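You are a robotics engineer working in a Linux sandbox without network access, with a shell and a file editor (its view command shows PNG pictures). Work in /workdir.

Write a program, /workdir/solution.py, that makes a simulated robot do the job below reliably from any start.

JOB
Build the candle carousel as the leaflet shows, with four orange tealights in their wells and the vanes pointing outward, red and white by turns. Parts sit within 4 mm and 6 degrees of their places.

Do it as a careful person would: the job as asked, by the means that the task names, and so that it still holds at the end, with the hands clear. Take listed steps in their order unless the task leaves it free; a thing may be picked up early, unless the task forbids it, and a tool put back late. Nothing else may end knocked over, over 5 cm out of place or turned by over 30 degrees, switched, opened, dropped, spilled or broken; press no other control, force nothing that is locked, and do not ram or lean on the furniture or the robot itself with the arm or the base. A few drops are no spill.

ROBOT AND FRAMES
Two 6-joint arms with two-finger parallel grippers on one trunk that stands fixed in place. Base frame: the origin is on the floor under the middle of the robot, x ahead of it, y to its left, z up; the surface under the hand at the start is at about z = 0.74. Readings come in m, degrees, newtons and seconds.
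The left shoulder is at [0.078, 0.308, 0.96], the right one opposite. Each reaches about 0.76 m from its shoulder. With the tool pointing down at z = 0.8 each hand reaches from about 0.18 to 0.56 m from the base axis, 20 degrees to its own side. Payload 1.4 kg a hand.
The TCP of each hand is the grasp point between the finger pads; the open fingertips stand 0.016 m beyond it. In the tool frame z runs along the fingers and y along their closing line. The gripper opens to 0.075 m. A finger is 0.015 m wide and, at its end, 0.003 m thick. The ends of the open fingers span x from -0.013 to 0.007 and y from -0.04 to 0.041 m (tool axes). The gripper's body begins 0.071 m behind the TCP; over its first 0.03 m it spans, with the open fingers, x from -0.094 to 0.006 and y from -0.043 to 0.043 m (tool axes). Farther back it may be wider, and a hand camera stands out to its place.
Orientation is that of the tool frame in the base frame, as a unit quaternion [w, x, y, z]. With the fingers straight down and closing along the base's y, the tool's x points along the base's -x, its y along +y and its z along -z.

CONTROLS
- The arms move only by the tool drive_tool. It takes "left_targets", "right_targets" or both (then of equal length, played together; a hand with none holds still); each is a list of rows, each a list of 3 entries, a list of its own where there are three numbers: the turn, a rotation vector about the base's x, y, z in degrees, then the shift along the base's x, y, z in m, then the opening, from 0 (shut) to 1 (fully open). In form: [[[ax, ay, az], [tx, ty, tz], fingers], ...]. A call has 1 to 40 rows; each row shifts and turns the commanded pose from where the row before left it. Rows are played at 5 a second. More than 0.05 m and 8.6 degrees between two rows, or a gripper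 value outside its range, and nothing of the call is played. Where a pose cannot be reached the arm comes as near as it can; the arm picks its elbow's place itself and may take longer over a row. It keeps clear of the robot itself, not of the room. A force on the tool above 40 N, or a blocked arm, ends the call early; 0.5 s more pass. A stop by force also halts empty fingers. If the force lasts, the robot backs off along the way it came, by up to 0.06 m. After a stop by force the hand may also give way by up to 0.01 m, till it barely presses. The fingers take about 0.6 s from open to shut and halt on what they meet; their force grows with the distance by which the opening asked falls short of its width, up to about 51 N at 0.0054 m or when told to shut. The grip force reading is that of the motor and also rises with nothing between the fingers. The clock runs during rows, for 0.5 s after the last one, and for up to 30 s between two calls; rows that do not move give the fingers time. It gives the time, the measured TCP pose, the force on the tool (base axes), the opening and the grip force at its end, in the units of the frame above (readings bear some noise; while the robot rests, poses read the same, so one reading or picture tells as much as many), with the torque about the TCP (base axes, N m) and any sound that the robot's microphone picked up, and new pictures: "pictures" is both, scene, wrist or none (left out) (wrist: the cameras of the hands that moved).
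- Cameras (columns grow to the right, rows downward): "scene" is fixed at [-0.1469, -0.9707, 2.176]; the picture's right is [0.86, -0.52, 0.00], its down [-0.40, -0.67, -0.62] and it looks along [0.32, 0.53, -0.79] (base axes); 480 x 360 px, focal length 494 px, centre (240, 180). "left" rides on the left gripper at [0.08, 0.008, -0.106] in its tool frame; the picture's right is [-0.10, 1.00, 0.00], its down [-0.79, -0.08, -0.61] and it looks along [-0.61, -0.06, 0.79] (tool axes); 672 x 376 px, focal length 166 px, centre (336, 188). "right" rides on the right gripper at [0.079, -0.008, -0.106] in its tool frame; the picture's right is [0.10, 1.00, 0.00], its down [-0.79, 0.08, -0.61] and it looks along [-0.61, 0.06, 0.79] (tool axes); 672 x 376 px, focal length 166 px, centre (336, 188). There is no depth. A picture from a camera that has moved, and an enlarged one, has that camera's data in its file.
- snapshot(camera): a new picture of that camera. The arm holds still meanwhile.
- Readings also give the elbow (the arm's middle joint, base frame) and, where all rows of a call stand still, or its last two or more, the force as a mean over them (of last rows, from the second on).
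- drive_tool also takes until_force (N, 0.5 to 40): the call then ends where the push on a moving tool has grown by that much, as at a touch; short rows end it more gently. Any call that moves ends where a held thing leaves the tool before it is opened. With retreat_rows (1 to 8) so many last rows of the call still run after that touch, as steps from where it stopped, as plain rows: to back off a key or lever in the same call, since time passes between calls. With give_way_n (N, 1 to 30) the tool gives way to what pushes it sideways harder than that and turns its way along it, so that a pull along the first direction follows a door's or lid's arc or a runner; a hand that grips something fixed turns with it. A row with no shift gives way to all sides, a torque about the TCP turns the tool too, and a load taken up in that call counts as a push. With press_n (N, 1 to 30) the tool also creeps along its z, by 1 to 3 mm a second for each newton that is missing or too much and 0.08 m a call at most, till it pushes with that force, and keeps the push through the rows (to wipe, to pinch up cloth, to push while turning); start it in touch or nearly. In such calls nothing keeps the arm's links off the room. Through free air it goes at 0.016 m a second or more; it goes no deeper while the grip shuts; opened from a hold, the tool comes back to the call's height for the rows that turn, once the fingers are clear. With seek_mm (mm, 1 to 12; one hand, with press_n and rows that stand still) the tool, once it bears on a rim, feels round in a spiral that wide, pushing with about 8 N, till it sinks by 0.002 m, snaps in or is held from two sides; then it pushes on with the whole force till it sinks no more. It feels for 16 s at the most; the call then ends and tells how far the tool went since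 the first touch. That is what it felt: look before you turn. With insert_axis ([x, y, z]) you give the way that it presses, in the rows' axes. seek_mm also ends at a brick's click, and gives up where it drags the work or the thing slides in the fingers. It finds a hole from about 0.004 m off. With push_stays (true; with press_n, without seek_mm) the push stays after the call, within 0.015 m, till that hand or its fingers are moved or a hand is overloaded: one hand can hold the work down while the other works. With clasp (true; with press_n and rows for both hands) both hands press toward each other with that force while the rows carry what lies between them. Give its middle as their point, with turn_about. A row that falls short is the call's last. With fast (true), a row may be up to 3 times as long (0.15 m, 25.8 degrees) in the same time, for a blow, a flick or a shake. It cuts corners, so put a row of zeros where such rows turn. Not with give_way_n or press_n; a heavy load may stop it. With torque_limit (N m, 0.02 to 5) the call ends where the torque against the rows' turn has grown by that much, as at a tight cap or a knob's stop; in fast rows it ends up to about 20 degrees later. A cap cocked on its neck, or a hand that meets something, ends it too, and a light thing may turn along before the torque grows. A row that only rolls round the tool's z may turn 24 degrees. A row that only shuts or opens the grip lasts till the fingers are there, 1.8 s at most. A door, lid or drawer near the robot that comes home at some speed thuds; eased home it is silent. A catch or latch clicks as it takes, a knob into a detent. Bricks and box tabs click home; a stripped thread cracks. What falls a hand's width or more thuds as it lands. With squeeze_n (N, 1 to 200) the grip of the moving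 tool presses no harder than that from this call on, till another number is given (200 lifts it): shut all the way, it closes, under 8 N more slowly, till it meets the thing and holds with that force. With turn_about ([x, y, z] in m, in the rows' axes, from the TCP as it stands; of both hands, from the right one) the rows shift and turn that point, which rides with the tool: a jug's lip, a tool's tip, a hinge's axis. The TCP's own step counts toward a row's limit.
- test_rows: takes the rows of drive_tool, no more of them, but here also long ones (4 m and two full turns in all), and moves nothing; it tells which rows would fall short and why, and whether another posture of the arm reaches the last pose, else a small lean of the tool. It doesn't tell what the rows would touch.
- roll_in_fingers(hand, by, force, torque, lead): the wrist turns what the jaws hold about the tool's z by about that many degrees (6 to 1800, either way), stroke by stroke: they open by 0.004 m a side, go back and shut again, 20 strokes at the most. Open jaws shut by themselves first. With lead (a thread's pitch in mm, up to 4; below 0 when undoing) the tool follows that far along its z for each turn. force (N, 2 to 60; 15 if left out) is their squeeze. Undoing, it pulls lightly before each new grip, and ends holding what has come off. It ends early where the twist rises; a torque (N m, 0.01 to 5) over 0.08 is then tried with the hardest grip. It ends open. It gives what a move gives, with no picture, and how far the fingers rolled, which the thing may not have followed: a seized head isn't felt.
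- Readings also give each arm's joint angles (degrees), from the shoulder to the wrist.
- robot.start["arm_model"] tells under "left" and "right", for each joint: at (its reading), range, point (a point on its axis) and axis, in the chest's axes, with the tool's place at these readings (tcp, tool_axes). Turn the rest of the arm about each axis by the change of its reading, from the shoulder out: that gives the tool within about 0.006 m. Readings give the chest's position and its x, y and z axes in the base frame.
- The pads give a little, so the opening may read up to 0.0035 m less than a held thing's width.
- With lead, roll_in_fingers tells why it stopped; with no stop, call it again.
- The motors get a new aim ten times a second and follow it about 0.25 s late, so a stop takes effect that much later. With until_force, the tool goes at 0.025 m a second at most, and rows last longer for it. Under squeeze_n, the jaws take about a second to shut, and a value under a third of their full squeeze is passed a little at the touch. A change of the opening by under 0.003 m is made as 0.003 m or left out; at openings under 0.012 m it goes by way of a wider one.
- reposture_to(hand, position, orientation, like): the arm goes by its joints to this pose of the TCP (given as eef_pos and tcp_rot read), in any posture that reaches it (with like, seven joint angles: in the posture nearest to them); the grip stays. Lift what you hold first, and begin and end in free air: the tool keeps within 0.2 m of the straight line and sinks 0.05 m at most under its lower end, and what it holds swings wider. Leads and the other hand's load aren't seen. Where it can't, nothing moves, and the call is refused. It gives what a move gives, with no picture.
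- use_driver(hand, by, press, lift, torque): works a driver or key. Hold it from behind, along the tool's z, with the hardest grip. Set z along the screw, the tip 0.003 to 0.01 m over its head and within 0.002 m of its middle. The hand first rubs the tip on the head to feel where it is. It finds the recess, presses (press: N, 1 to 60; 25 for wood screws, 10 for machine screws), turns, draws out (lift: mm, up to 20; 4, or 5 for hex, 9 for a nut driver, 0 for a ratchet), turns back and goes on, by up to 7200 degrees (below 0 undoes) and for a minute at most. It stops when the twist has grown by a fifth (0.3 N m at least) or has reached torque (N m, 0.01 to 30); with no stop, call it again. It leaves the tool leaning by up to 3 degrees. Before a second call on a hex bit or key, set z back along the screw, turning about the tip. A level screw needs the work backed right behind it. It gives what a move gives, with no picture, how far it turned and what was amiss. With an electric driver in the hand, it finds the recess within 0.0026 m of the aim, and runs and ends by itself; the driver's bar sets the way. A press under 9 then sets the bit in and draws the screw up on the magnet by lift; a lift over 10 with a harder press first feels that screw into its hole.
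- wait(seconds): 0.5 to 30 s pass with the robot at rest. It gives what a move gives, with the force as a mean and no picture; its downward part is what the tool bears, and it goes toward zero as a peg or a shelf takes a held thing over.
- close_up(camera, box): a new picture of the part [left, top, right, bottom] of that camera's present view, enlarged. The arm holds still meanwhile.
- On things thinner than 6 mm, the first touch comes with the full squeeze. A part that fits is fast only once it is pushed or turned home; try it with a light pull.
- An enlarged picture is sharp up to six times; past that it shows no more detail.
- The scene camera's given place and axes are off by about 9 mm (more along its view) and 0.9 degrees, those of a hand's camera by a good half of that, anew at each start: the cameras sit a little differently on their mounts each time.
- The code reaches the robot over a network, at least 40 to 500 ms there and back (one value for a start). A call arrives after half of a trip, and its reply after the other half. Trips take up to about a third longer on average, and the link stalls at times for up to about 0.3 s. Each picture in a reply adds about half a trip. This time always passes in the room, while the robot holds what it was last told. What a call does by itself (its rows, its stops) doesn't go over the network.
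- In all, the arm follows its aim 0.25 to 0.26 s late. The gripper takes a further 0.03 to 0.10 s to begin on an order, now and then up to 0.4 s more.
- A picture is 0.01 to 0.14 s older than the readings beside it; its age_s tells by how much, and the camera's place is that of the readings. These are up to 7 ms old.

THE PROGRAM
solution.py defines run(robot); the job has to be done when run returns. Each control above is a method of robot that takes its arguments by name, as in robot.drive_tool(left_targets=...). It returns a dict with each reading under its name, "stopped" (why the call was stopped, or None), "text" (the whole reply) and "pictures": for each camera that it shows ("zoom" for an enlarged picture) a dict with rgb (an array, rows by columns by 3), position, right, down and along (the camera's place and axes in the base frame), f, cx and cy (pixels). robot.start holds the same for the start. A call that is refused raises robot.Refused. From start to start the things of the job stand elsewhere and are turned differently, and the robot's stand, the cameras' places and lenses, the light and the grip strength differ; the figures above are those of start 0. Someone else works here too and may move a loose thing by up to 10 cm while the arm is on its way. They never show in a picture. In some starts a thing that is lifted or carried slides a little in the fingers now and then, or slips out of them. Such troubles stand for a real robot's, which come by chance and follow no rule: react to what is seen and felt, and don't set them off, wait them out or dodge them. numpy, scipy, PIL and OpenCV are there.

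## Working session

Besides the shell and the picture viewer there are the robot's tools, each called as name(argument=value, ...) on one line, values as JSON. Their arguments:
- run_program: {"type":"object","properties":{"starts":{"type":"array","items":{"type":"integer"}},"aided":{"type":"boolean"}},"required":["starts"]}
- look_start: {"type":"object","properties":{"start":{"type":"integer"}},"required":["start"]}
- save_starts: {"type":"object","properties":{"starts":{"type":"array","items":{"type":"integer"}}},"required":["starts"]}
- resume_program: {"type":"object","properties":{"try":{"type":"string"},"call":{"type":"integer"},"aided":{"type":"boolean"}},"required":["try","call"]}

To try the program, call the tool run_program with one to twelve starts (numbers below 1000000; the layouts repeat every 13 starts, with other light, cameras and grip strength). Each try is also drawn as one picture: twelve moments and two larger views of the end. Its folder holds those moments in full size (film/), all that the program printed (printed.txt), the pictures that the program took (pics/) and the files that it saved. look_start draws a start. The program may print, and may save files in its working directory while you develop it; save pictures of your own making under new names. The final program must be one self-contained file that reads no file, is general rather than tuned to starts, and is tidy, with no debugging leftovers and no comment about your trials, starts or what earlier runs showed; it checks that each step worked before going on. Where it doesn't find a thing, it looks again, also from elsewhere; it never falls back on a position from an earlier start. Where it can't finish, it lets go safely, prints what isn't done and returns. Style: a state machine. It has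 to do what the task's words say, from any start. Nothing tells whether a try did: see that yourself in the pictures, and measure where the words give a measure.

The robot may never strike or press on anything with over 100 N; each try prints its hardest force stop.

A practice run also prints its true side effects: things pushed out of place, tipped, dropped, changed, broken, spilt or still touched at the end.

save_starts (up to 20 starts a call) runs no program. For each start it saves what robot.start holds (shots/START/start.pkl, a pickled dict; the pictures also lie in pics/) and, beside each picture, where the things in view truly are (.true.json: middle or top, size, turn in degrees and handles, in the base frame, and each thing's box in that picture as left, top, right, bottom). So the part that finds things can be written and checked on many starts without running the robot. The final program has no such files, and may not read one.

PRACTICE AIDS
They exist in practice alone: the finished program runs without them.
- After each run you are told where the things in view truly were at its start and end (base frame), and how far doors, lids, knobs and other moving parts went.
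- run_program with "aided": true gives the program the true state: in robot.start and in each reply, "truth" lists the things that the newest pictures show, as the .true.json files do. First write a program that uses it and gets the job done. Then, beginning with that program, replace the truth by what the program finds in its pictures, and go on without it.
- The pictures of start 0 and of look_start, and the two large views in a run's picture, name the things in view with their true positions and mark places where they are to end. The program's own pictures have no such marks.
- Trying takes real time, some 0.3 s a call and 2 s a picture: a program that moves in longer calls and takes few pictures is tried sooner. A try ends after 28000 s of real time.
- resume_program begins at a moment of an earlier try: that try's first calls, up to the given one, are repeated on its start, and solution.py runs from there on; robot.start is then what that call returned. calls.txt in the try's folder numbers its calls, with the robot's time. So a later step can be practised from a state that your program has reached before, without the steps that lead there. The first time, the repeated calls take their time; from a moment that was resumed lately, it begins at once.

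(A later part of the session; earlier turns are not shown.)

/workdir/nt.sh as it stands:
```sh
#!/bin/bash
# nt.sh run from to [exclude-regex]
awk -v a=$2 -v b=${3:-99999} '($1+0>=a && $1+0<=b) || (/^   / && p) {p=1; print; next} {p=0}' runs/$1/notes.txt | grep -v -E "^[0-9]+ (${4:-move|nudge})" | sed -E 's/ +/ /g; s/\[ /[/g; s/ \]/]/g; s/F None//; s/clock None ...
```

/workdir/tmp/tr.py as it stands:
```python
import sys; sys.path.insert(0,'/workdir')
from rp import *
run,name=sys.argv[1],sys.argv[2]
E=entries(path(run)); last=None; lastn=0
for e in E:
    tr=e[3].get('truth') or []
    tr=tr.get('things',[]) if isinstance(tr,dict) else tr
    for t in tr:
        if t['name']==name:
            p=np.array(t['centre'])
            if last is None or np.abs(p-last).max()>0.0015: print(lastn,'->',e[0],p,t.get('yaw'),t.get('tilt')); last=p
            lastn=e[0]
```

run_program(starts=[1303,1307,1311,1312,1301,1302,1304,1305,1306,1309,1310], aided=true)

```text
start 1303: the program ran to its end; ended at 2262 s after 1101 calls; force stops 0; side effects: none; picture: runs/029_start1303/film.png
truly, at the start (base frame, m): carousel base middle [0.541, 0.082, 0.753], turned -92.0 degrees; spindle middle [0.606, 0.465, 0.826], turned -94.0 degrees; wooden tree middle [0.51, 0.298, 0.787], turned 170.0 degrees; vane hub middle [0.391, 0.317, 0.764], turned 51.0 degrees; finial middle [0.601, 0.396, 0.786], turned -94.0 degrees; orange tealight middle [0.436, 0.522, 0.753], turned -52.0 degrees; orange tealight middle [0.366, 0.454, 0.753], turned -93.0 degrees; orange tealight middle [0.497, 0.47, 0.756], turned -12.0 degrees; orange tealight middle [0.548, 0.405, 0.756], turned 50.0 degrees; red vane middle [0.378, -0.052, 0.756], turned -22.0 degrees;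 white vane middle [0.506, -0.086, 0.756], turned -8.0 degrees; red vane middle [0.509, -0.193, 0.765], turned -89.0 degrees; white vane middle [0.429, -0.195, 0.765], turned -89.0 degrees; red vane middle [0.587, -0.08, 0.765], turned -89.0 degrees; white vane middle [0.589, -0.192, 0.765], turned -89.0 degrees; spindle board middle [0.507, 0.394, 0.755], turned -94.0 degrees
truly, at the end (base frame, m): carousel base middle [0.541, 0.081, 0.753], turned -92.0 degrees; spindle middle [0.541, 0.082, 0.821], turned -159.0 degrees; wooden tree middle [0.541, 0.082, 0.804], turned 159.0 degrees; vane hub middle [0.542, 0.083, 0.894], turned 162.0 degrees; finial middle [0.543, 0.083, 0.924], turned -122.0 degrees; orange tealight middle [0.593, 0.13, 0.767], turned -123.0 degrees; orange tealight middle [0.588, 0.03, 0.767], turned 132.0 degrees; orange tealight middle [0.489, 0.034, 0.767], turned -67.0 degrees; orange tealight middle [0.492, 0.134, 0.767], turned 11.0 degrees; red vane middle [0.588, 0.124, 0.909], turned 42.0 degrees; white vane middle [0.601, 0.065, 0.909], turned -18.0 degrees; red vane middle [0.556, 0.023, 0.911], turned -78.0 degrees; white vane middle [0.529, 0.143, 0.909], turned 102.0 degrees; red vane middle [0.484, 0.102, 0.911], turned 162.0 degrees; white vane middle [0.497, 0.042, 0.911], turned -138.0 degrees; spindle board middle [0.507, 0.394, 0.755], turned -94.0 degrees
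SETBACK 730 the hub is not where it was
SETBACK 997 the white vane does not go in
The carousel is built.

start 1307: the program ran to its end; ended at 998 s after 552 calls; force stops 0; side effects: none; picture: runs/029_start1307/film.png
truly, at the start (base frame, m): carousel base middle [0.539, 0.006, 0.753], turned -89.0 degrees; spindle middle [0.617, 0.376, 0.826], turned -94.0 degrees; wooden tree middle [0.597, 0.23, 0.787], turned -94.0 degrees; vane hub middle [0.398, 0.179, 0.76], turned 21.0 degrees; finial middle [0.611, 0.307, 0.786], turned -94.0 degrees; orange tealight middle [0.383, 0.383, 0.754], turned 97.0 degrees; orange tealight middle [0.41, 0.31, 0.756], turned -166.0 degrees; orange tealight middle [0.469, 0.375, 0.756], turned -179.0 degrees; orange tealight middle [0.562, 0.311, 0.756], turned 80.0 degrees; red vane middle [0.356, -0.194, 0.747], turned -121.0 degrees; white vane middle [0.514, -0.187, 0.765], turned -90.0 degrees; red vane middle [0.514, -0.299, 0.765], turned -90.0 degrees; white vane middle [0.434, -0.299, 0.765], turned -90.0 degrees; red vane middle [0.641, -0.141, 0.752], turned 69.0 degrees; white vane middle [0.594, -0.299, 0.765], turned -90.0 degrees; spindle board middle [0.517, 0.305, 0.755], turned -94.0 degrees
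truly, at the end (base frame, m): carousel base middle [0.539, 0.006, 0.753], turned -89.0 degrees; spindle middle [0.537, 0.006, 0.821], turned -129.0 degrees; wooden tree middle [0.72, 0.138, 0.772], turned 178.0 degrees; vane hub middle [0.344, 0.143, 0.755], turned 83.0 degrees; finial middle [0.608, 0.21, 0.799], turned -107.0 degrees; orange tealight middle [0.489, -0.044, 0.767], turned -30.0 degrees; orange tealight middle [0.587, 0.057, 0.767], turned 156.0 degrees; orange tealight middle [0.488, 0.056, 0.767], turned 140.0 degrees; orange tealight middle [0.59, -0.044, 0.767], turned 48.0 degrees; red vane middle [0.356, -0.194, 0.747], turned -121.0 degrees; white vane middle [0.514, -0.187, 0.765], turned -90.0 degrees; red vane middle [0.514, -0.299, 0.765], turned -90.0 degrees; white vane middle [0.434, -0.299, 0.765], turned -90.0 degrees; red vane middle [0.641, -0.141, 0.752], turned 69.0 degrees; white vane middle [0.594, -0.299, 0.765], turned -90.0 degrees; vane board middle [0.51, -0.245, 0.752], turned -90.0 degrees
SETBACK 262 the tealight does not go in
SETBACK 304 the spindle is not where it was
SETBACK 318 the spindle is not where it was
SETBACK 336 the spindle is not where it was
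SETBACK 344 the spindle is not where it was
SETBACK 350 the spindle is not where it was
SETBACK 418 the tree is not where it was
SETBACK 461 the tree is not found
SETBACK 505 the tree is not found
SETBACK 551 the tree is not found
Not in place: tree, hub, red vane, white vane, red vane, white vane, red vane, white vane, finial (the tree is not found).

start 1311: the program ran to its end; ended at 1621 s after 963 calls; force stops 0; side effects: none; picture: runs/029_start1311/film.png
truly, at the start (base frame, m): carousel base middle [0.511, 0.042, 0.753], turned -4.0 degrees; spindle middle [0.638, 0.372, 0.826], turned -87.0 degrees; wooden tree middle [0.644, 0.22, 0.787], turned -67.0 degrees; vane hub middle [0.531, 0.189, 0.764], turned -127.0 degrees; finial middle [0.641, 0.302, 0.786], turned -87.0 degrees; orange tealight middle [0.436, 0.378, 0.756], turned -26.0 degrees; orange tealight middle [0.443, 0.24, 0.756], turned -32.0 degrees; orange tealight middle [0.568, 0.393, 0.756], turned 149.0 degrees; orange tealight middle [0.547, 0.298, 0.756], turned 133.0 degrees; red vane middle [0.391, -0.117, 0.752], turned 77.0 degrees; white vane middle [0.514, -0.187, 0.765], turned -90.0 degrees; red vane middle [0.514, -0.299, 0.765], turned -90.0 degrees; white vane middle [0.413, -0.259, 0.762], turned -67.0 degrees; red vane middle [0.656, -0.173, 0.752], turned -32.0 degrees; white vane middle [0.594, -0.299, 0.765], turned -90.0 degrees; spindle board middle [0.547, 0.29, 0.755], turned -87.0 degrees
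truly, at the end (base frame, m): carousel base middle [0.511, 0.042, 0.753], turned -4.0 degrees; spindle middle [0.511, 0.043, 0.821], turned -137.0 degrees; wooden tree middle [0.511, 0.043, 0.804], turned -85.0 degrees; vane hub middle [0.512, 0.043, 0.894], turned -169.0 degrees; finial middle [0.513, 0.044, 0.924], turned -125.0 degrees; orange tealight middle [0.557, -0.012, 0.767], turned -75.0 degrees; orange tealight middle [0.565, 0.089, 0.767], turned -50.0 degrees; orange tealight middle [0.464, 0.097, 0.767], turned 120.0 degrees; orange tealight middle [0.457, -0.003, 0.767], turned 95.0 degrees; red vane middle [0.532, 0.101, 0.909], turned 71.0 degrees; white vane middle [0.472, 0.09, 0.91], turned 131.0 degrees; red vane middle [0.552, -0.003, 0.91], turned -50.0 degrees; white vane middle [0.572, 0.055, 0.909], turned 11.0 degrees; red vane middle [0.452, 0.032, 0.911], turned -169.0 degrees; white vane middle [0.492, -0.014, 0.911], turned -109.0 degrees; vane board middle [0.511, -0.245, 0.752], turned -90.0 degrees
SETBACK 232 the spindle is not where it was
The carousel is built.

start 1312: the program ran to its end; ended at 1444 s after 810 calls; force stops 0; side effects: none; picture: runs/029_start1312/film.png
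truly, at the start (base frame, m): carousel base middle [0.472, -0.098, 0.753], turned 95.0 degrees; spindle middle [0.613, 0.285, 0.826], turned -87.0 degrees; wooden tree middle [0.643, 0.13, 0.787], turned -149.0 degrees; vane hub middle [0.428, 0.102, 0.764], turned -121.0 degrees; finial middle [0.615, 0.215, 0.786], turned -87.0 degrees; orange tealight middle [0.44, 0.259, 0.756], turned -21.0 degrees; orange tealight middle [0.405, 0.188, 0.756], turned 73.0 degrees; orange tealight middle [0.564, 0.291, 0.756], turned -154.0 degrees; orange tealight middle [0.508, 0.204, 0.756], turned 5.0 degrees; red vane middle [0.404, -0.243, 0.756], turned -96.0 degrees; white vane middle [0.514, -0.287, 0.765], turned -90.0 degrees; red vane middle [0.514, -0.399, 0.765], turned -90.0 degrees; white vane middle [0.448, -0.43, 0.754], turned -108.0 degrees; red vane middle [0.64, -0.246, 0.752], turned 76.0 degrees; white vane middle [0.594, -0.399, 0.765], turned -90.0 degrees; vane board middle [0.51, -0.345, 0.752], turned -90.0 degrees
truly, at the end (base frame, m): carousel base middle [0.472, -0.098, 0.753], turned 95.0 degrees; spindle middle [0.472, -0.098, 0.821], turned -132.0 degrees; wooden tree middle [0.472, -0.098, 0.804], turned -180.0 degrees; vane hub middle [0.471, -0.098, 0.894], turned -165.0 degrees; finial middle [0.471, -0.098, 0.924], turned -126.0 degrees; orange tealight middle [0.426, -0.152, 0.767], turned -78.0 degrees; orange tealight middle [0.525, -0.144, 0.767], turned 11.0 degrees; orange tealight middle [0.417, -0.052, 0.767], turned 162.0 degrees; orange tealight middle [0.517, -0.044, 0.767], turned -22.0 degrees; red vane middle [0.411, -0.114, 0.909], turned -165.0 degrees; white vane middle [0.427, -0.055, 0.909], turned 135.0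 degrees; red vane middle [0.514, -0.141, 0.911], turned -45.0 degrees; white vane middle [0.455, -0.157, 0.91], turned -105.0 degrees; red vane middle [0.486, -0.039, 0.91], turned 75.0 degrees; white vane middle [0.53, -0.082, 0.911], turned 15.0 degrees; vane board middle [0.511, -0.345, 0.752], turned -90.0 degrees
The carousel is built.

start 1301: the program ran to its end; ended at 1526 s after 830 calls; force stops 0; side effects: none; picture: runs/029_start1301/film.png
truly, at the start (base frame, m): carousel base middle [0.466, -0.062, 0.753], turned -63.0 degrees; spindle middle [0.555, 0.294, 0.826], turned -89.0 degrees; wooden tree middle [0.344, 0.145, 0.787], turned 173.0 degrees; vane hub middle [0.463, 0.114, 0.764], turned 57.0 degrees; finial middle [0.554, 0.225, 0.786], turned -89.0 degrees; orange tealight middle [0.313, 0.308, 0.752], turned 77.0 degrees; orange tealight middle [0.421, 0.266, 0.756], turned -72.0 degrees; orange tealight middle [0.486, 0.297, 0.756], turned 112.0 degrees; orange tealight middle [0.495, 0.202, 0.756], turned 75.0 degrees; red vane middle [0.312, -0.291, 0.751], turned 170.0 degrees; white vane middle [0.458, -0.282, 0.765], turned -89.0 degrees; red vane middle [0.46, -0.394, 0.765], turned -89.0 degrees; white vane middle [0.365, -0.436, 0.752], turned -117.0 degrees; red vane middle [0.542, -0.293, 0.756], turned 32.0 degrees; white vane middle [0.548, -0.402, 0.756], turned -37.0 degrees; vane board middle [0.455, -0.34, 0.752], turned -89.0 degrees
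truly, at the end (base frame, m): carousel base middle [0.466, -0.062, 0.753], turned -63.0 degrees; spindle middle [0.467, -0.062, 0.821], turned -124.0 degrees; wooden tree middle [0.466, -0.062, 0.804], turned 117.0 degrees; vane hub middle [0.468, -0.063, 0.894], turned 43.0 degrees; finial middle [0.47, -0.063, 0.924], turned -122.0 degrees; orange tealight middle [0.488, 0.006, 0.767], turned -45.0 degrees; orange tealight middle [0.399, -0.04, 0.767], turned 11.0 degrees; orange tealight middle [0.533, -0.083, 0.767], turned 69.0 degrees; orange tealight middle [0.445, -0.129, 0.767], turned 31.0 degrees; red vane middle [0.527, -0.081, 0.906], turned -17.0 degrees; white vane middle [0.482, -0.123, 0.908], turned -78.0 degrees; red vane middle [0.424, -0.105, 0.912], turned -138.0 degrees; white vane middle [0.41, -0.045, 0.914], turned 163.0 degrees; red vane middle [0.455, -0.003, 0.912], turned 103.0 degrees; white vane middle [0.514, -0.022, 0.908], turned 43.0 degrees; vane board middle [0.455, -0.34, 0.752], turned -89.0 degrees
SETBACK 59 the tealight is not where it was
SETBACK 222 the right arm finds no place to look from
The carousel is built.

start 1302: the program ran to its end; ended at 1590 s after 867 calls; force stops 0; side effects: none; picture: runs/029_start1302/film.png
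truly, at the start (base frame, m): carousel base middle [0.464, 0.003, 0.753], turned 104.0 degrees; spindle middle [0.554, 0.387, 0.826], turned -89.0 degrees; wooden tree middle [0.38, 0.208, 0.787], turned -10.0 degrees; vane hub middle [0.606, 0.223, 0.761], turned -103.0 degrees; finial middle [0.554, 0.317, 0.786], turned -89.0 degrees; orange tealight middle [0.341, 0.359, 0.756], turned 18.0 degrees; orange tealight middle [0.335, 0.285, 0.756], turned -49.0 degrees; orange tealight middle [0.478, 0.383, 0.756], turned 145.0 degrees; orange tealight middle [0.426, 0.322, 0.756], turned -86.0 degrees; red vane middle [0.34, -0.179, 0.755], turned 135.0 degrees; white vane middle [0.446, -0.18, 0.765], turned -89.0 degrees; red vane middle [0.454, -0.328, 0.753], turned -114.0 degrees; white vane middle [0.356, -0.27, 0.76], turned -14.0 degrees; red vane middle [0.602, -0.169, 0.747], turned -98.0 degrees; white vane middle [0.528, -0.291, 0.765], turned -89.0 degrees; vane board middle [0.443, -0.238, 0.752], turned -89.0 degrees
truly, at the end (base frame, m): carousel base middle [0.464, 0.003, 0.753], turned 104.0 degrees; spindle middle [0.463, 0.003, 0.821], turned -109.0 degrees; wooden tree middle [0.463, 0.003, 0.804], turned -34.0 degrees; vane hub middle [0.463, 0.001, 0.894], turned 59.0 degrees; finial middle [0.463, 0.0, 0.924], turned -137.0 degrees; orange tealight middle [0.426, -0.056, 0.767], turned -40.0 degrees; orange tealight middle [0.524, -0.033, 0.767], turned -141.0 degrees; orange tealight middle [0.403, 0.04, 0.767], turned 101.0 degrees; orange tealight middle [0.5, 0.064, 0.767], turned -119.0 degrees; red vane middle [0.495, 0.054, 0.911], turned 59.0 degrees; white vane middle [0.525, 0.0, 0.91], turned -1.0 degrees; red vane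 middle [0.493, -0.052, 0.908], turned -61.0 degrees; white vane middle [0.434, 0.055, 0.911], turned 119.0 degrees; red vane middle [0.402, 0.002, 0.91], turned 179.0 degrees; white vane middle [0.432, -0.052, 0.909], turned -121.0 degrees; vane board middle [0.443, -0.238, 0.752], turned -89.0 degrees
The carousel is built.

start 1304: the program ran to its end; ended at 1082 s after 526 calls; force stops 0; side effects: none; picture: runs/029_start1304/film.png
truly, at the start (base frame, m): carousel base middle [0.475, 0.121, 0.753], turned 96.0 degrees; spindle middle [0.555, 0.483, 0.826], turned -90.0 degrees; wooden tree middle [0.335, 0.206, 0.758], turned -11.0 degrees; vane hub middle [0.606, 0.328, 0.761], turned -158.0 degrees; finial middle [0.554, 0.413, 0.786], turned -90.0 degrees; orange tealight middle [0.37, 0.508, 0.756], turned 99.0 degrees; orange tealight middle [0.321, 0.426, 0.754], turned -23.0 degrees; orange tealight middle [0.487, 0.482, 0.756], turned -13.0 degrees; orange tealight middle [0.41, 0.401, 0.756], turned -120.0 degrees; red vane middle [0.365, 0.002, 0.753], turned -8.0 degrees; white vane middle [0.464, -0.087, 0.765], turned -90.0 degrees; red vane middle [0.464, -0.199, 0.765], turned -90.0 degrees; white vane middle [0.38, -0.237, 0.752], turned -85.0 degrees; red vane middle [0.612, -0.084, 0.749], turned -109.0 degrees; white vane middle [0.544, -0.199, 0.765], turned -90.0 degrees; spindle board middle [0.46, 0.405, 0.755], turned -90.0 degrees
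truly, at the end (base frame, m): carousel base middle [0.475, 0.121, 0.753], turned 96.0 degrees; spindle middle [0.477, 0.121, 0.821], turned -128.0 degrees; wooden tree middle [0.335, 0.206, 0.758], turned -11.0 degrees; vane hub middle [0.606, 0.328, 0.761], turned -158.0 degrees; finial middle [0.554, 0.413, 0.786], turned -90.0 degrees; orange tealight middle [0.519, 0.176, 0.767], turned 47.0 degrees; orange tealight middle [0.529, 0.077, 0.767], turned -167.0 degrees; orange tealight middle [0.419, 0.165, 0.767], turned -52.0 degrees; orange tealight middle [0.43, 0.066, 0.767], turned -169.0 degrees; red vane middle [0.365, 0.002, 0.753], turned -8.0 degrees; white vane middle [0.464, -0.087, 0.765], turned -90.0 degrees; red vane middle [0.464, -0.199, 0.765], turned -90.0 degrees; white vane middle [0.38, -0.237, 0.752], turned -85.0 degrees; red vane middle [0.612, -0.084, 0.749], turned -109.0 degrees; white vane middle [0.544, -0.199, 0.765], turned -90.0 degrees; spindle board middle [0.46, 0.405, 0.755], turned -90.0 degrees
SETBACK 362 the spindle does not sit in its place
SETBACK 367 the spindle is not where it was
SETBACK 410 the spindle is not found
SETBACK 417 the spindle is not where it was
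SETBACK 460 the spindle is not found
SETBACK 485 the spindle is not where it was
SETBACK 525 the spindle is not where it was
Not in place: spindle, tree, hub, red vane, white vane, red vane, white vane, red vane, white vane, finial (the spindle is not where it was).

start 1305: the program ran to its end; ended at 1865 s after 964 calls; force stops 0; side effects: none; picture: runs/029_start1305/film.png
truly, at the start (base frame, m): carousel base middle [0.479, 0.011, 0.753], turned -95.0 degrees; spindle middle [0.57, 0.41, 0.826], turned -81.0 degrees; wooden tree middle [0.601, 0.19, 0.778], turned 134.0 degrees; vane hub middle [0.497, 0.203, 0.763], turned 48.0 degrees; finial middle [0.579, 0.341, 0.786], turned -81.0 degrees; orange tealight middle [0.381, 0.403, 0.756], turned -117.0 degrees; orange tealight middle [0.346, 0.31, 0.753], turned -29.0 degrees; orange tealight middle [0.453, 0.377, 0.756], turned -45.0 degrees; orange tealight middle [0.471, 0.305, 0.756], turned 94.0 degrees; red vane middle [0.32, -0.152, 0.756], turned 174.0 degrees; white vane middle [0.464, -0.187, 0.765], turned -90.0 degrees; red vane middle [0.464, -0.299, 0.765], turned -90.0 degrees; white vane middle [0.323, -0.312, 0.752], turned -147.0 degrees; red vane middle [0.544, -0.187, 0.765], turned -90.0 degrees; white vane middle [0.544, -0.299, 0.765], turned -90.0 degrees; spindle board middle [0.487, 0.319, 0.755], turned -81.0 degrees
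truly, at the end (base frame, m): carousel base middle [0.479, 0.011, 0.753], turned -95.0 degrees; spindle middle [0.479, 0.011, 0.821], turned -142.0 degrees; wooden tree middle [0.479, 0.011, 0.804], turned 116.0 degrees; vane hub middle [0.478, 0.012, 0.894], turned -68.0 degrees; finial middle [0.477, 0.014, 0.924], turned -115.0 degrees; orange tealight middle [0.525, -0.044, 0.767], turned -165.0 degrees; orange tealight middle [0.426, -0.035, 0.767], turned 27.0 degrees; orange tealight middle [0.532, 0.056, 0.767], turned -77.0 degrees; orange tealight middle [0.433, 0.064, 0.767], turned 61.0 degrees; red vane middle [0.538, 0.005, 0.912], turned -8.0 degrees; white vane middle [0.515, 0.061, 0.909], turned 52.0 degrees; red vane middle [0.44, -0.036, 0.911], turned -128.0 degrees; white vane middle [0.417, 0.021, 0.908], turned 172.0 degrees; red vane middle [0.454, 0.069, 0.906], turned 112.0 degrees; white vane middle [0.501, -0.044, 0.914], turned -68.0 degrees; spindle board middle [0.487, 0.319, 0.755], turned -81.0 degrees
SETBACK 100 the tealight does not go in
SETBACK 619 the white vane does not go in
The carousel is built.

start 1306: the program ran to its end; ended at 1249 s after 722 calls; force stops 0; side effects: none; picture: runs/029_start1306/film.png
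truly, at the start (base frame, m): carousel base middle [0.369, 0.014, 0.753], turned 104.0 degrees; spindle middle [0.509, 0.385, 0.826], turned -92.0 degrees; wooden tree middle [0.468, 0.224, 0.787], turned 156.0 degrees; vane hub middle [0.308, 0.225, 0.764], turned -26.0 degrees; finial middle [0.505, 0.316, 0.786], turned -92.0 degrees; orange tealight middle [0.401, 0.427, 0.755], turned -55.0 degrees; orange tealight middle [0.358, 0.342, 0.756], turned 86.0 degrees; orange tealight middle [0.468, 0.415, 0.756], turned 8.0 degrees; orange tealight middle [0.444, 0.342, 0.756], turned 122.0 degrees; red vane middle [0.322, -0.123, 0.753], turned -158.0 degrees; white vane middle [0.414, -0.187, 0.765], turned -90.0 degrees; red vane middle [0.414, -0.299, 0.765], turned -90.0 degrees; white vane middle [0.288, -0.313, 0.752], turned -164.0 degrees; red vane middle [0.539, -0.176, 0.757], turned 121.0 degrees; white vane middle [0.494, -0.299, 0.765], turned -90.0 degrees; vane board middle [0.41, -0.245, 0.752], turned -90.0 degrees
truly, at the end (base frame, m): carousel base middle [0.368, 0.013, 0.753], turned 104.0 degrees; spindle middle [0.368, 0.014, 0.821], turned -152.0 degrees; wooden tree middle [0.368, 0.013, 0.804], turned 135.0 degrees; vane hub middle [0.367, 0.014, 0.894], turned -54.0 degrees; finial middle [0.367, 0.014, 0.924], turned -135.0 degrees; orange tealight middle [0.331, -0.046, 0.767], turned -176.0 degrees; orange tealight middle [0.429, -0.023, 0.767], turned 47.0 degrees; orange tealight middle [0.308, 0.051, 0.767], turned -9.0 degrees; orange tealight middle [0.404, 0.074, 0.767], turned 70.0 degrees; red vane middle [0.403, -0.036, 0.911], turned -54.0 degrees; white vane middle [0.342, -0.042, 0.909], turned -114.0 degrees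; red vane middle [0.392, 0.07, 0.911], turned 66.0 degrees; white vane middle [0.331, 0.063, 0.909], turned 126.0 degrees; red vane middle [0.306, 0.007, 0.909], turned -174.0 degrees; white vane middle [0.428, 0.02, 0.911], turned 6.0 degrees; spindle board middle [0.411, 0.311, 0.755], turned -92.0 degrees
The carousel is built.

start 1309: the program ran to its end; ended at 1578 s after 814 calls; force stops 0; side effects: none; picture: runs/029_start1309/film.png
truly, at the start (base frame, m): carousel base middle [0.394, -0.038, 0.753], turned 89.0 degrees; spindle middle [0.568, 0.34, 0.826], turned -101.0 degrees; wooden tree middle [0.562, 0.136, 0.778], turned 48.0 degrees; vane hub middle [0.469, 0.142, 0.76], turned -3.0 degrees; finial middle [0.553, 0.272, 0.786], turned -101.0 degrees; orange tealight middle [0.4, 0.374, 0.756], turned -1.0 degrees; orange tealight middle [0.341, 0.294, 0.756], turned -107.0 degrees; orange tealight middle [0.475, 0.378, 0.756], turned 77.0 degrees; orange tealight middle [0.461, 0.29, 0.756], turned 119.0 degrees; red vane middle [0.355, -0.183, 0.753], turned 134.0 degrees; white vane middle [0.468, -0.222, 0.765], turned -95.0 degrees; red vane middle [0.457, -0.333, 0.765], turned -95.0 degrees; white vane middle [0.313, -0.325, 0.752], turned 108.0 degrees; red vane middle [0.571, -0.164, 0.752], turned 118.0 degrees; white vane middle [0.537, -0.341, 0.765], turned -95.0 degrees; vane board middle [0.458, -0.279, 0.752], turned -95.0 degrees
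truly, at the end (base frame, m): carousel base middle [0.394, -0.038, 0.753], turned 89.0 degrees; spindle middle [0.395, -0.038, 0.821], turned -153.0 degrees; wooden tree middle [0.395, -0.038, 0.804], turned 17.0 degrees; vane hub middle [0.396, -0.039, 0.894], turned 103.0 degrees; finial middle [0.398, -0.041, 0.924], turned -150.0 degrees; orange tealight middle [0.344, -0.086, 0.767], turned -98.0 degrees; orange tealight middle [0.443, -0.088, 0.767], turned 154.0 degrees; orange tealight middle [0.345, 0.014, 0.767], turned 16.0 degrees; orange tealight middle [0.444, 0.012, 0.767], turned 84.0 degrees; red vane middle [0.352, -0.081, 0.909], turned -138.0 degrees; white vane middle [0.338, -0.021, 0.913], turned 163.0 degrees; red vane middle [0.455, -0.058, 0.907], turned -17.0 degrees; white vane middle [0.41, -0.099, 0.906], turned -78.0 degrees; red vane middle [0.384, 0.02, 0.914], turned 103.0 degrees; white vane middle [0.442, 0.002, 0.911], turned 43.0 degrees; spindle board middle [0.46, 0.282, 0.755], turned -101.0 degrees
SETBACK 326 the hub is not where it was
The carousel is built.

start 1310: the program ran to its end; ended at 1645 s after 928 calls; force stops 0; side effects: none; picture: runs/029_start1310/film.png
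truly, at the start (base frame, m): carousel base middle [0.433, 0.073, 0.753], turned 34.0 degrees; spindle middle [0.537, 0.411, 0.826], turned -88.0 degrees; wooden tree middle [0.232, 0.202, 0.758], turned 55.0 degrees; vane hub middle [0.399, 0.255, 0.764], turned 15.0 degrees; finial middle [0.538, 0.342, 0.786], turned -88.0 degrees; orange tealight middle [0.299, 0.37, 0.753], turned -5.0 degrees; orange tealight middle [0.364, 0.349, 0.756], turned 139.0 degrees; orange tealight middle [0.431, 0.42, 0.756], turned 114.0 degrees; orange tealight middle [0.475, 0.349, 0.756], turned -163.0 degrees; red vane middle [0.254, -0.128, 0.746], turned -148.0 degrees; white vane middle [0.411, -0.168, 0.765], turned -92.0 degrees; red vane middle [0.407, -0.28, 0.765], turned -92.0 degrees; white vane middle [0.295, -0.33, 0.75], turned -15.0 degrees; red vane middle [0.545, -0.119, 0.747], turned 102.0 degrees; white vane middle [0.487, -0.283, 0.765], turned -92.0 degrees; vane board middle [0.405, -0.225, 0.752], turned -92.0 degrees
truly, at the end (base frame, m): carousel base middle [0.433, 0.073, 0.753], turned 34.0 degrees; spindle middle [0.433, 0.074, 0.821], turned -138.0 degrees; wooden tree middle [0.433, 0.074, 0.804], turned -82.0 degrees; vane hub middle [0.433, 0.074, 0.894], turned -146.0 degrees; finial middle [0.433, 0.075, 0.924], turned -123.0 degrees; orange tealight middle [0.362, 0.087, 0.767], turned -111.0 degrees; orange tealight middle [0.502, 0.061, 0.767], turned 108.0 degrees; orange tealight middle [0.419, 0.005, 0.767], turned 65.0 degrees; orange tealight middle [0.445, 0.143, 0.767], turned 166.0 degrees; red vane middle [0.378, 0.101, 0.91], turned 154.0 degrees; white vane middle [0.429, 0.136, 0.91], turned 94.0 degrees; red vane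 middle [0.438, 0.013, 0.91], turned -86.0 degrees; white vane middle [0.382, 0.04, 0.91], turned -146.0 degrees; red vane middle [0.484, 0.109, 0.91], turned 34.0 degrees; white vane middle [0.489, 0.048, 0.91], turned -26.0 degrees; vane board middle [0.405, -0.225, 0.752], turned -92.0 degrees
SETBACK 104 the tealight is not where it was
SETBACK 206 the tealight is not where it was
The carousel is built.
```

```bash
cd /workdir && W=170 ./nt.sh 029_start1304 335 368 "before|nudge|move|steer" | cut -c1-170
```

```text
335 measure right base ok sup 0.88 shown 3.03 r 0.19 [-0.04 -0.04 -0.22 -0.01 0.04 0.05]
335 measure right spindle ok sup 0.98 shown 0.38 r 0.16 [-0.54 1.28 -0.82 0.34 0.52 0.1]
336 measure left base ok sup 0.89 shown 3.25 r 0.18 [-0.88 -0.14 -0.86 0.05 0.18 -0.03]
336 measure left spindle ok sup 0.96 shown 0.38 r 0.14 [0.3 -0.42 -0.22 -0.09 0.08 0.02]
336 pushed left tip [0.69 -0.3 -15.03] tilt [0.29 0.78 -0.] sd [0.18 0.14 0.39 0.12 0.14 3.07] q [23.38 28.99 105.44 15.73 89.18 -0.25]  true[476. 120. 821.] d[-3.59 3.2 
336 enter left tip [0.69 -0.3 -15.03] tilt [0.29 0.78 -0.] sd [0.18 0.14 0.39 0.12 0.14 3.07] q [23.38 28.99 105.44 15.73 89.18 -0.25]  true[476. 120. 821.] d[-3.59 3.2 4
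340 pushed left tip [0.94 0.68 -17.31] tilt [0.29 0.96 -0.] sd [0.27 0.23 0.44 0.13 0.15 3.07] q [23.23 29.35 105.42 15.56 89.15 -0.19] F [-11.1, 4.3, 10.8] true[476. 120
342 measure right base ok sup 0.88 shown 2.99 r 0.19 [0.01 -0.04 -0.16 -0.02 0.02 0.04]
342 measure right spindle ok sup 0.94 shown 0.35 r 0.17 [0.18 0.9 -0.17 0.23 0.31 0.08]
343 measure left base ok sup 0.89 shown 3.16 r 0.18 [0.39 1.28 0.22 0.08 0.02 0.11]
343 surprise 29
343 measure left spindle ok sup 1.00 shown 0.38 r 0.14 [0.27 -0.45 -0.2 -0.08 0.08 0.03]
343 pushed left tip [0.74 0.26 -14.81] tilt [0.24 0.97 -0.] sd [0.18 0.15 0.39 0.12 0.13 3.06] q [23.25 29.03 105.32 15.88 89.12 -0.21]  true[476. 121. 821.] d[-3.33 2.93
343 enter left tip [0.74 0.26 -14.81] tilt [0.24 0.97 -0.] sd [0.18 0.15 0.39 0.12 0.13 3.06] q [23.25 29.03 105.32 15.88 89.12 -0.21]  true[476. 121. 821.] d[-3.33 2.93 
347 pushed left tip [0.78 -0.24 -16.88] tilt [0.28 1.06 -0.] sd [0.26 0.19 0.44 0.12 0.14 3.06] q [23.32 29.39 105.26 15.69 89.15 -0.16] F [-12.0, 5.5, 11.7] true[477. 12
349 measure right base ok sup 0.89 shown 2.99 r 0.19 [-0.07 0.04 -0.09 0.01 0.02 0.04]
349 measure right spindle ok sup 0.93 shown 0.37 r 0.16 [-0.18 1.03 -0.25 0.21 0.31 0.02]
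350 measure left base ok sup 0.89 shown 3.11 r 0.18 [-0.99 -0.4 -0.01 0.04 0.16 -0.07]
350 measure left spindle ok sup 1.00 shown 0.38 r 0.14 [0.2 -0.51 -0.18 -0.12 0.1 0.07]
350 pushed left tip [0.43 -0.03 -14.75] tilt [0.34 1.05 -0.] sd [0.16 0.13 0.38 0.11 0.12 3.05] q [23.36 29.06 105.27 15.96 89.26 -0.16]  true[477. 121. 821.] d[-4.54 2.4
352 state CHECK spindle clock 641.2 real 927 cpu 27
353 measure left base ok sup 0.99 shown 5.96 r 0.22 [0.71 0.18 0.48 0.1 0.02 0.02]
353 measure left spindle ok sup 0.91 shown 1.26 r 0.17 [0.5 -0.38 -0.11 1.24 3.53 -0.]
354 measure right base ok sup 0.98 shown 4.32 r 0.19 [-0.08 0.07 -0.18 -0.01 0.15 -0.]
354 measure right spindle ok sup 1.00 shown 0.95 r 0.17 [-0.79 0.61 0. -1.21 -2.24 -0.7]
354 seated spindle [5.24 1.74] [-0.12 0.17 5.24 0.14 1.74 -0.] true[477. 121. 821.] d[-4.17 2.91 5.17] yaw -128.0 tilt 2
356 measure left base ok sup 0.99 shown 5.74 r 0.24 [0.17 0.4 -0.18 0.13 0.11 -0.05]
356 measure left spindle ok sup 0.96 shown 1.27 r 0.19 [0.12 -0.14 -0.02 0.1 -0.05 0.7]
358 measure right base ok sup 0.94 shown 5.89 r 0.25 [2.8 0.5 1. 0.16 -0.15 -0.14]
358 measure right spindle ok sup 0.93 shown 1.26 r 0.19 [0.11 0.03 -0.16 0.17 0.09 0.49]
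358 seated spindle [5.29 1.73] [-0.07 0.11 5.28 0.26 1.71 -0.] true[477. 121. 821.] d[-4.09 2.73 5.21] yaw -128.0 tilt 2
360 measure left base ok sup 0.97 shown 5.91 r 0.25 [1.19 0.44 0.54 0.05 -0.17 0.06]
360 measure left spindle ok sup 0.93 shown 1.26 r 0.19 [-0.03 -0.3 -0.39 -0.02 -0.05 0.03]
362 measure right base ok sup 0.96 shown 5.05 r 0.25 [-0.51 2.4 0.71 0.15 0.08 0.21]
362 measure right spindle ok sup 0.92 shown 1.27 r 0.21 [0.11 0.14 -0.13 -0.08 -0.07 -0.11]
362 seated spindle [5.22 1.69] [-0.06 0.1 5.22 0.25 1.68 -0.] true[477. 121. 821.] d[-4.09 2.83 5.15] yaw -128.0 tilt 2
362 setback the spindle does not sit in its place
362 state RECOVER spindle  real 951 cpu 28
364 state CHOOSE spindle clock 661.9 real 954 cpu 28
364 state LOCATE spindle clock 661.9 real 954 cpu 28
367 inspect spindle 0 0.43
367 setback the spindle is not where it was
367 state RECOVER spindle  real 962 cpu 29
```

```bash
cd /workdir && ./py rp.py 029_start1304 353,354,356,358 over >/dev/null; W=150 ./nt.sh 029_start1304 296 334 "before|nudge|move|steer" | grep -v "base ok" | cut -c1-200 | sed 's/ sd \[[^]]*\]//; s/ q \[[^]]*\]//' | head -30
```

```text
301 measure right spindle ok sup 0.86 shown 0.39 r 0.16 [-1.65 1.42 -1.08 0.3 0.92 0.47]
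302 measure left base NO sup 0.08 shown 3.08 r 0.20 [-0.04 0.09 -0.63 0.04 0.04 0.02]
302 measure left spindle ok sup 0.87 shown 0.37 r 0.14 [0.31 -0.26 -0.17 -0.05 0.02 -0.03]
303 measure left base NO sup 0.44 shown 6.34 r 0.20 [-0.39 0.31 -0.78 0.11 0.12 -0.02]
303 base again 0.76
303 surprise 65
307 measure right base NO sup 0.21 shown 2.46 r 0.20 [0.27 0.16 -0.21 -0.07 -0.12 0.08]
307 measure right spindle ok sup 0.85 shown 0.41 r 0.16 [-0.56 1.38 -0.47 0.21 0.67 0.43]
308 measure right base NO sup 0.51 shown 4.46 r 0.20 [1.02 -1.19 0.66 -0.18 -0.24 -0.02]
308 base again 0.6
309 measure left spindle ok sup 0.86 shown 0.34 r 0.14 [-0.15 -0.04 -0.02 -0.07 0.03 -0.04]
311 measure right spindle NO sup 0.05 shown 0.40 r 0.16 [0.49 0.4 0.06 -0.01 -0. -0.01]
311 track spindle 0.92 0.91 [-3.11 0.45 -4.03 0.31 0.87 8.04]
311 surprise 66
312 measure left spindle ok sup 0.93 shown 0.38 r 0.14 [-0.03 -1.25 -0.11 -0.76 0.64 -0.03]
317 measure right spindle ok sup 0.78 shown 0.38 r 0.16 [0.56 0.43 -0.04 0. -0.02 0.01]
318 measure left spindle ok sup 0.86 shown 0.35 r 0.14 [-0.05 -0.03 -0.19 0.01 0.01 0.02]
321 measure right spindle ok sup 0.75 shown 0.36 r 0.16 [-0.31 0.11 -0.28 0. 0.03 0.]
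322 measure left spindle ok sup 0.88 shown 0.35 r 0.14 [0.11 -0.13 -0.17 -0.02 0.02 0.01]
325 measure right spindle ok sup 0.77 shown 0.35 r 0.16 [0.38 0.46 -0.07 -0.01 -0.01 -0.01]
326 measure left spindle ok sup 0.96 shown 0.35 r 0.14 [1.19 -0.66 -0.51 0. 0. 0.01]
326 enter left tip [1.54 -1.07 5.31] tilt [-0.36 -0.47 0.]  true[475. 120. 
333 pushed left tip [0.73 -0.23 -17.56] tilt [0.24 0.84 -0.] F [-8.0, 4.5, Traceback (most recent call last):
  File "/workdir/rp.py", line 66, in <module>
    k=len(out); show([i for n,i in out],1 if k==1 else 2 if k<=6 else 3,1.0 if k<=6 else 0.7,[str(n) for n,i in out])
                ~~~~^^^^^^^^^^^^^^^^^^^^^^^^^^^^^^^^^^^^^^^^^^^^^^^^^^^^^^^^^^^^^^^^^^^^^^^^^^^^^^^^^^^^^^^^^^^^^^^^^
  File "/workdir/dev.py", line 15, in show
    montage([np.ascontiguousarray(i[...,::-1]) for i in ims],out,cols,scale,labels)
    ~~~~~~~^^^^^^^^^^^^^^^^^^^^^^^^^^^^^^^^^^^^^^^^^^^^^^^^^^^^^^^^^^^^^^^^^^^^^^^^
  File "/workdir/tools_montage.py", line 5, in montage
    h=max(i.shape[0] for i in ims);w=max(i.shape[1] for i in ims)
ValueError: max() iterable argument is empty
```

View /workdir/tmp/m.png

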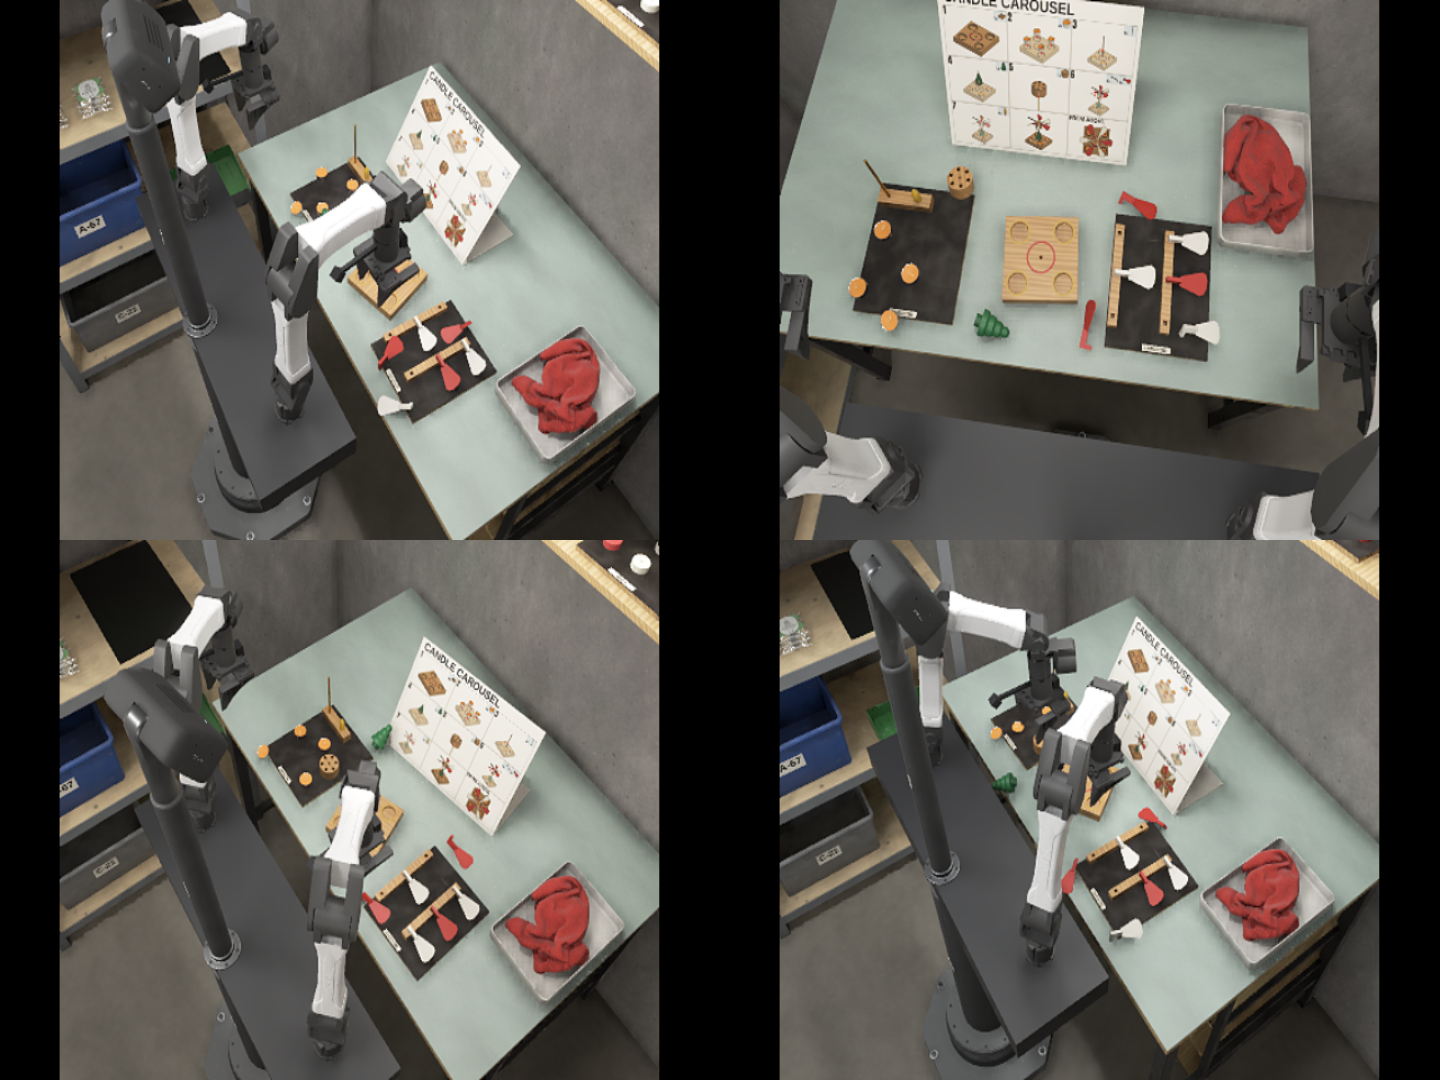

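```bash
cd /workdir && sed -n 44,66p rp.py; W=150 ./nt.sh 029_start1304 272 301 "before|nudge|move|steer" | cut -c1-200 | sed 's/ sd \[[^]]*\]//' | head -30
```

```text
def overlays(run,calls,own=True):
    ims={}
    def hook(m,n,tag,*a):
        if n in calls and tag in('measure','inspect','track','find'):
            fr=sys._getframe(3); view=fr.f_locals.get('view'); sc=m.Dev.job.scene
            ims[n]=(view,[(t.shape,t.T) for t in sc.things if t.known]+[(m.jaws(x.width),x.T) for x in sc.arms],view.C.copy())
    for n in calls:
        if n not in ims: m,job=replay(run,n,max(c for c in calls if c<n+25),hook,own)
    out=[]
    for n in calls:
        if n not in ims: continue
        view,items,C=ims[n]; view.C=C; im=np.clip(view.rgb,0,255).astype(np.uint8).copy()
        for k,it in enumerate(items):
            _,P,uv,nn,tone,ol=view.edge_points(*it,[b for b in items if b is not it])
            for p in uv: cv2.circle(im,tuple(int(x) for x in p*16),14,[(0,255,0),(0,255,255),(255,0,255),(0,0,255)][k%4],-1,cv2.LINE_AA,4)
        out.append((n,im))
    return out
if __name__=='__main__':
    run=sys.argv[1]; calls=[int(x) for x in sys.argv[2].split(',')]; mode=sys.argv[3] if len(sys.argv)>3 else 'over'
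    if mode=='raw':
        L={e[0]:e for e in entries(path(run))}; out=[(n,list(dec(L[n][3])['pictures'].values())[0]['rgb']) for n in calls]
    else: out=overlays(run,calls)
    k=len(out); show([i for n,i in out],1 if k==1 else 2 if k<=6 else 3,1.0 if k<=6 else 0.7,[str(n) for n,i in out])
273 measure left spindle ok sup 0.95 shown 0.78 r 0.14 [0.77 -0.29 -0.43 -0.14 -0.55 0.04]
274 measure left base ok sup 0.99 shown 3.89 r 0.20 [-0.02 0.23 0.94 -0.01 -0.05 0.11]
274 measure left spindle ok sup 0.78 shown 0.25 r 0.14 [1.25 -0.68 -0.65 -0.13 -0.17 -0.]
276 measure right base ok sup 0.92 shown 2.77 r 0.20 [0.3 -2.05 -0.33 -0.16 -0.02 -0.12]
276 measure right spindle ok sup 0.84 shown 0.30 r 0.16 [1.89 0.22 -1.5 -0.93 -1.91 0.01]
277 measure left base ok sup 0.92 shown 3.07 r 0.20 [-0.07 0.36 0.22 -0.04 -0.09 0.07]
277 measure left spindle ok sup 0.76 shown 0.17 r 0.14 [0.73 -0.54 -0.38 -0.05 0.01 0.01]
288 measure right base ok sup 0.90 shown 2.55 r 0.20 [-0.25 -0.19 0.14 0.1 -0.07 0.05]
288 measure right spindle NO sup 0.09 shown 0.31 r 0.16 [0.03 0.34 0.06 0.01 0.01 0.]
288 track spindle 0.82 0.81 [-2.45 1.53 0.2 -0.68 1.62 -0.89]
289 measure left base NO sup 0.07 shown 3.04 r 0.20 [0. 0.05 -0.29 0.01 0. -0.02]
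289 measure left spindle ok sup 0.85 shown 0.32 r 0.14 [-0.42 -0.33 -0.03 -0.17 0.05 -0.07]
290 measure left base ok sup 0.89 shown 6.07 r 0.20 [-1.48 0.6 -1.51 0.11 0.3 0.06]
290 surprise 32
301 measure right base ok sup 0.91 shown 2.63 r 0.20 [-0.27 -0.12 0.2 0.06 -0.1 0.]
301 measure right spindle ok sup 0.86 shown 0.39 r 0.16 [-1.65 1.42 -1.08 0.3 0.92 0.47]
```

```bash
cd /workdir && sed -i "s/tag in('measure','inspect','track','find')/tag in('measure','fit','inspect','track','find')/" rp.py && W=250 ./nt.sh 029_start1304 277 311 "before|measure|track" | cut -c1-150 | head -50; ./py tmp/tr.py 029_start1304 "spindle" | tail -12;  ./py tmp/tr.py 029_start1304 "carousel base" | tail -5
```

```text
277 steer 6 [-2.32 1.45 -12.33 1.94 4.01 0.06]
278 nudge [0. 2.31 -1.84 2.85 -0. 0.] [-0.02 1.74 -1.48 2.47 -0.05 -0.04] [0 0 0 0 0 0]
278 steer 6 [1.17 -0.15 -2.38 0.86 1.43 0.08]
279 nudge [0. 0.44 -0. -0.17 -0. 0.] [-0. 0.17 -0.24 0.18 0. 0.07] [0 1 0 0 0 0]
279 steer 6 [0.86 0.08 -2.15 0.85 1.31 0.02]
280 nudge [0. 0.36 -0. 0. -0. 0.] [0. 0.02 0. 0.01 -0.01 0.] [0 1 0 0 0 0]
280 steer 6 [0.96 0.09 -1.94 0.84 1.27 0.02]
281 nudge [0. 0.33 -0. 0. -0. 0.] [-0. 0.06 -0.06 0.04 0. 0.] [0 1 0 0 0 0]
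281 steer 6 [0.84 0.14 -1.79 0.83 1.24 0.02]
282 nudge [0. 0.31 -0. 0. -0. 0.] [0.1 0.03 -0.01 -0.02 0.01 0.03] [0 1 0 0 0 0]
282 steer 6 [1. 0.92 -1.62 0.83 1.24 0.09]
283 nudge [0. 0.28 -0. 0. -0. -0.77] [0.01 0.07 -0.04 -0.04 -0.01 -0.2] [0 1 0 0 0 0]
283 steer 6 [0.56 0.92 -1.42 0.74 1.29 0.29]
284 nudge [0. 0.25 -0. 0. -0. -0.65] [0.01 0.1 -0.09 -0.1 -0.02 -0.6] [0 1 0 0 0 1]
284 steer 6 [-0.53 0.59 -1.3 0.48 1.49 0.82]
285 nudge [0. 0.19 -0. 0.21 -0. 0.] [-0.03 0.17 -0.25 0.03 -0.06 0.09] [0 1 0 0 0 0]
285 steer 6 [-1.52 1.11 -1.35 0.59 1.5 0.73]
286 nudge [0. -0. -0. 0.47 -0. 0.] [0.04 -0.14 -0.13 0.1 0.04 -0.01] [0 0 0 1 0 0]
290 surprise 32
290 steer 4 [0.86 0.58 -6.22 0.41 1. 0.99]
291 nudge [0. 0.83 -0. 0. -0. -0.48] [-0.03 0.2 0.03 -0.13 -0.07 -0.18] [0 0 0 0 0 0]
291 steer 4 [0.33 0.56 -4.76 0.33 0.93 1.15]
292 nudge [0. 0.64 -0. 0. -0. 0.] [-0.04 0.03 -0. -0.01 0.01 0.05] [0 1 0 0 0 0]
292 steer 4 [0.14 0.35 -4.6 0.34 0.91 1.06]
293 nudge [0. 0.62 -0. 0. -0. 0.] [-0.01 0.09 -0.07 0.01 0. -0.] [0 1 0 0 0 0]
293 steer 4 [-0.05 0.35 -4.13 0.32 0.85 1.05]
294 nudge [0. 0.55 -0. 0. -0. 0.] [0.05 0.48 -0.54 -0.22 -0.03 0.01] [0 1 0 0 0 0]
294 steer 4 [-3.29 2.28 -3.89 0.45 1.1 1.1]
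295 nudge [0. 0.3 -0. 0.89 -0. -0.45] [-0.01 0.21 -0.31 0.01 -0.01 -0.11] [0 1 0 0 0 0]
295 steer 4 [-4.75 2.64 -3.97 0.43 1.19 1.18]
296 nudge [0. 0.23 -0. 1.21 -0. 0.] [-0. 0.21 -0.29 0.08 0.01 0.1] [0 1 0 1 0 0]
296 steer 4 [-5.72 3.11 -3.82 0.47 1.17 1.09]
297 nudge [0. -0. -0. 1.46 -0. 0.] [-0.04 -0.18 -0.09 0.12 0.01 -0.01] [0 0 0 1 0 0]
297 steer 4 [-5.71 2.72 -5.53 0.52 1.32 1.06]
298 nudge [0. 0.36 -0. 1.42 -0. 0.] [-0.01 0.08 -0.1 0.42 -0.02 0.01] [0 0 0 1 0 0]
298 steer 4 [-4.41 2.19 -4.7 0.38 0.94 1.04]
299 nudge [0. 0.34 -0. 1.1 -0. 0.] [0.1 0.11 -0.22 1.99 -0.01 0.03] [0 1 0 1 0 0]
303 base again 0.76
303 surprise 65
303 steer 4 [1.18 -0.16 -3.1 -0.39 -0.87 0.8]
304 nudge [0. 0.4 -0. -0.25 -0. 0.] [-0.01 0.23 -0.03 -0.42 0.1 -0.04] [0 0 0 0 0 0]
304 steer 4 [-0.97 0.18 -2.18 -0.39 -0.65 0.78]
305 nudge [0. 0.18 -0. 0.19 -0. 0.] [-0.04 0.22 -0.01 0.1 -0.08 -0.] [0 1 0 0 0 0]
305 steer 4 [-0.63 -0.01 -0.41 -0.46 -0.96 0.77]
308 base again 0.6
310 move right [3.26 -15.32 44.51 -47.47 0.52 28.1] [-0.16 0.17 -0.11 0.12 -0.08 -0.15]
311 surprise 66
267 -> 268 [0.555 0.483 0.849] -87.0 2
271 -> 272 [0.477 0.12  0.848] -129.0 7
277 -> 278 [0.473 0.121 0.841] -129.0 4
283 -> 284 [0.475 0.121 0.841] -130.0 3
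293 -> 294 [0.478 0.119 0.841] -129.0 1
295 -> 296 [0.48  0.118 0.841] -129.0 1
298 -> 299 [0.474 0.121 0.838] -129.0 0
313 -> 314 [0.476 0.12  0.842] -129.0 1
326 -> 327 [0.474 0.121 0.835] -129.0 0
327 -> 328 [0.475 0.121 0.83 ] -129.0 0
328 -> 329 [0.475 0.121 0.821] -129.0 1
346 -> 347 [0.477 0.121 0.821] -128.0 2
0 -> 0 [0.475 0.121 0.753] 96.0 0
```

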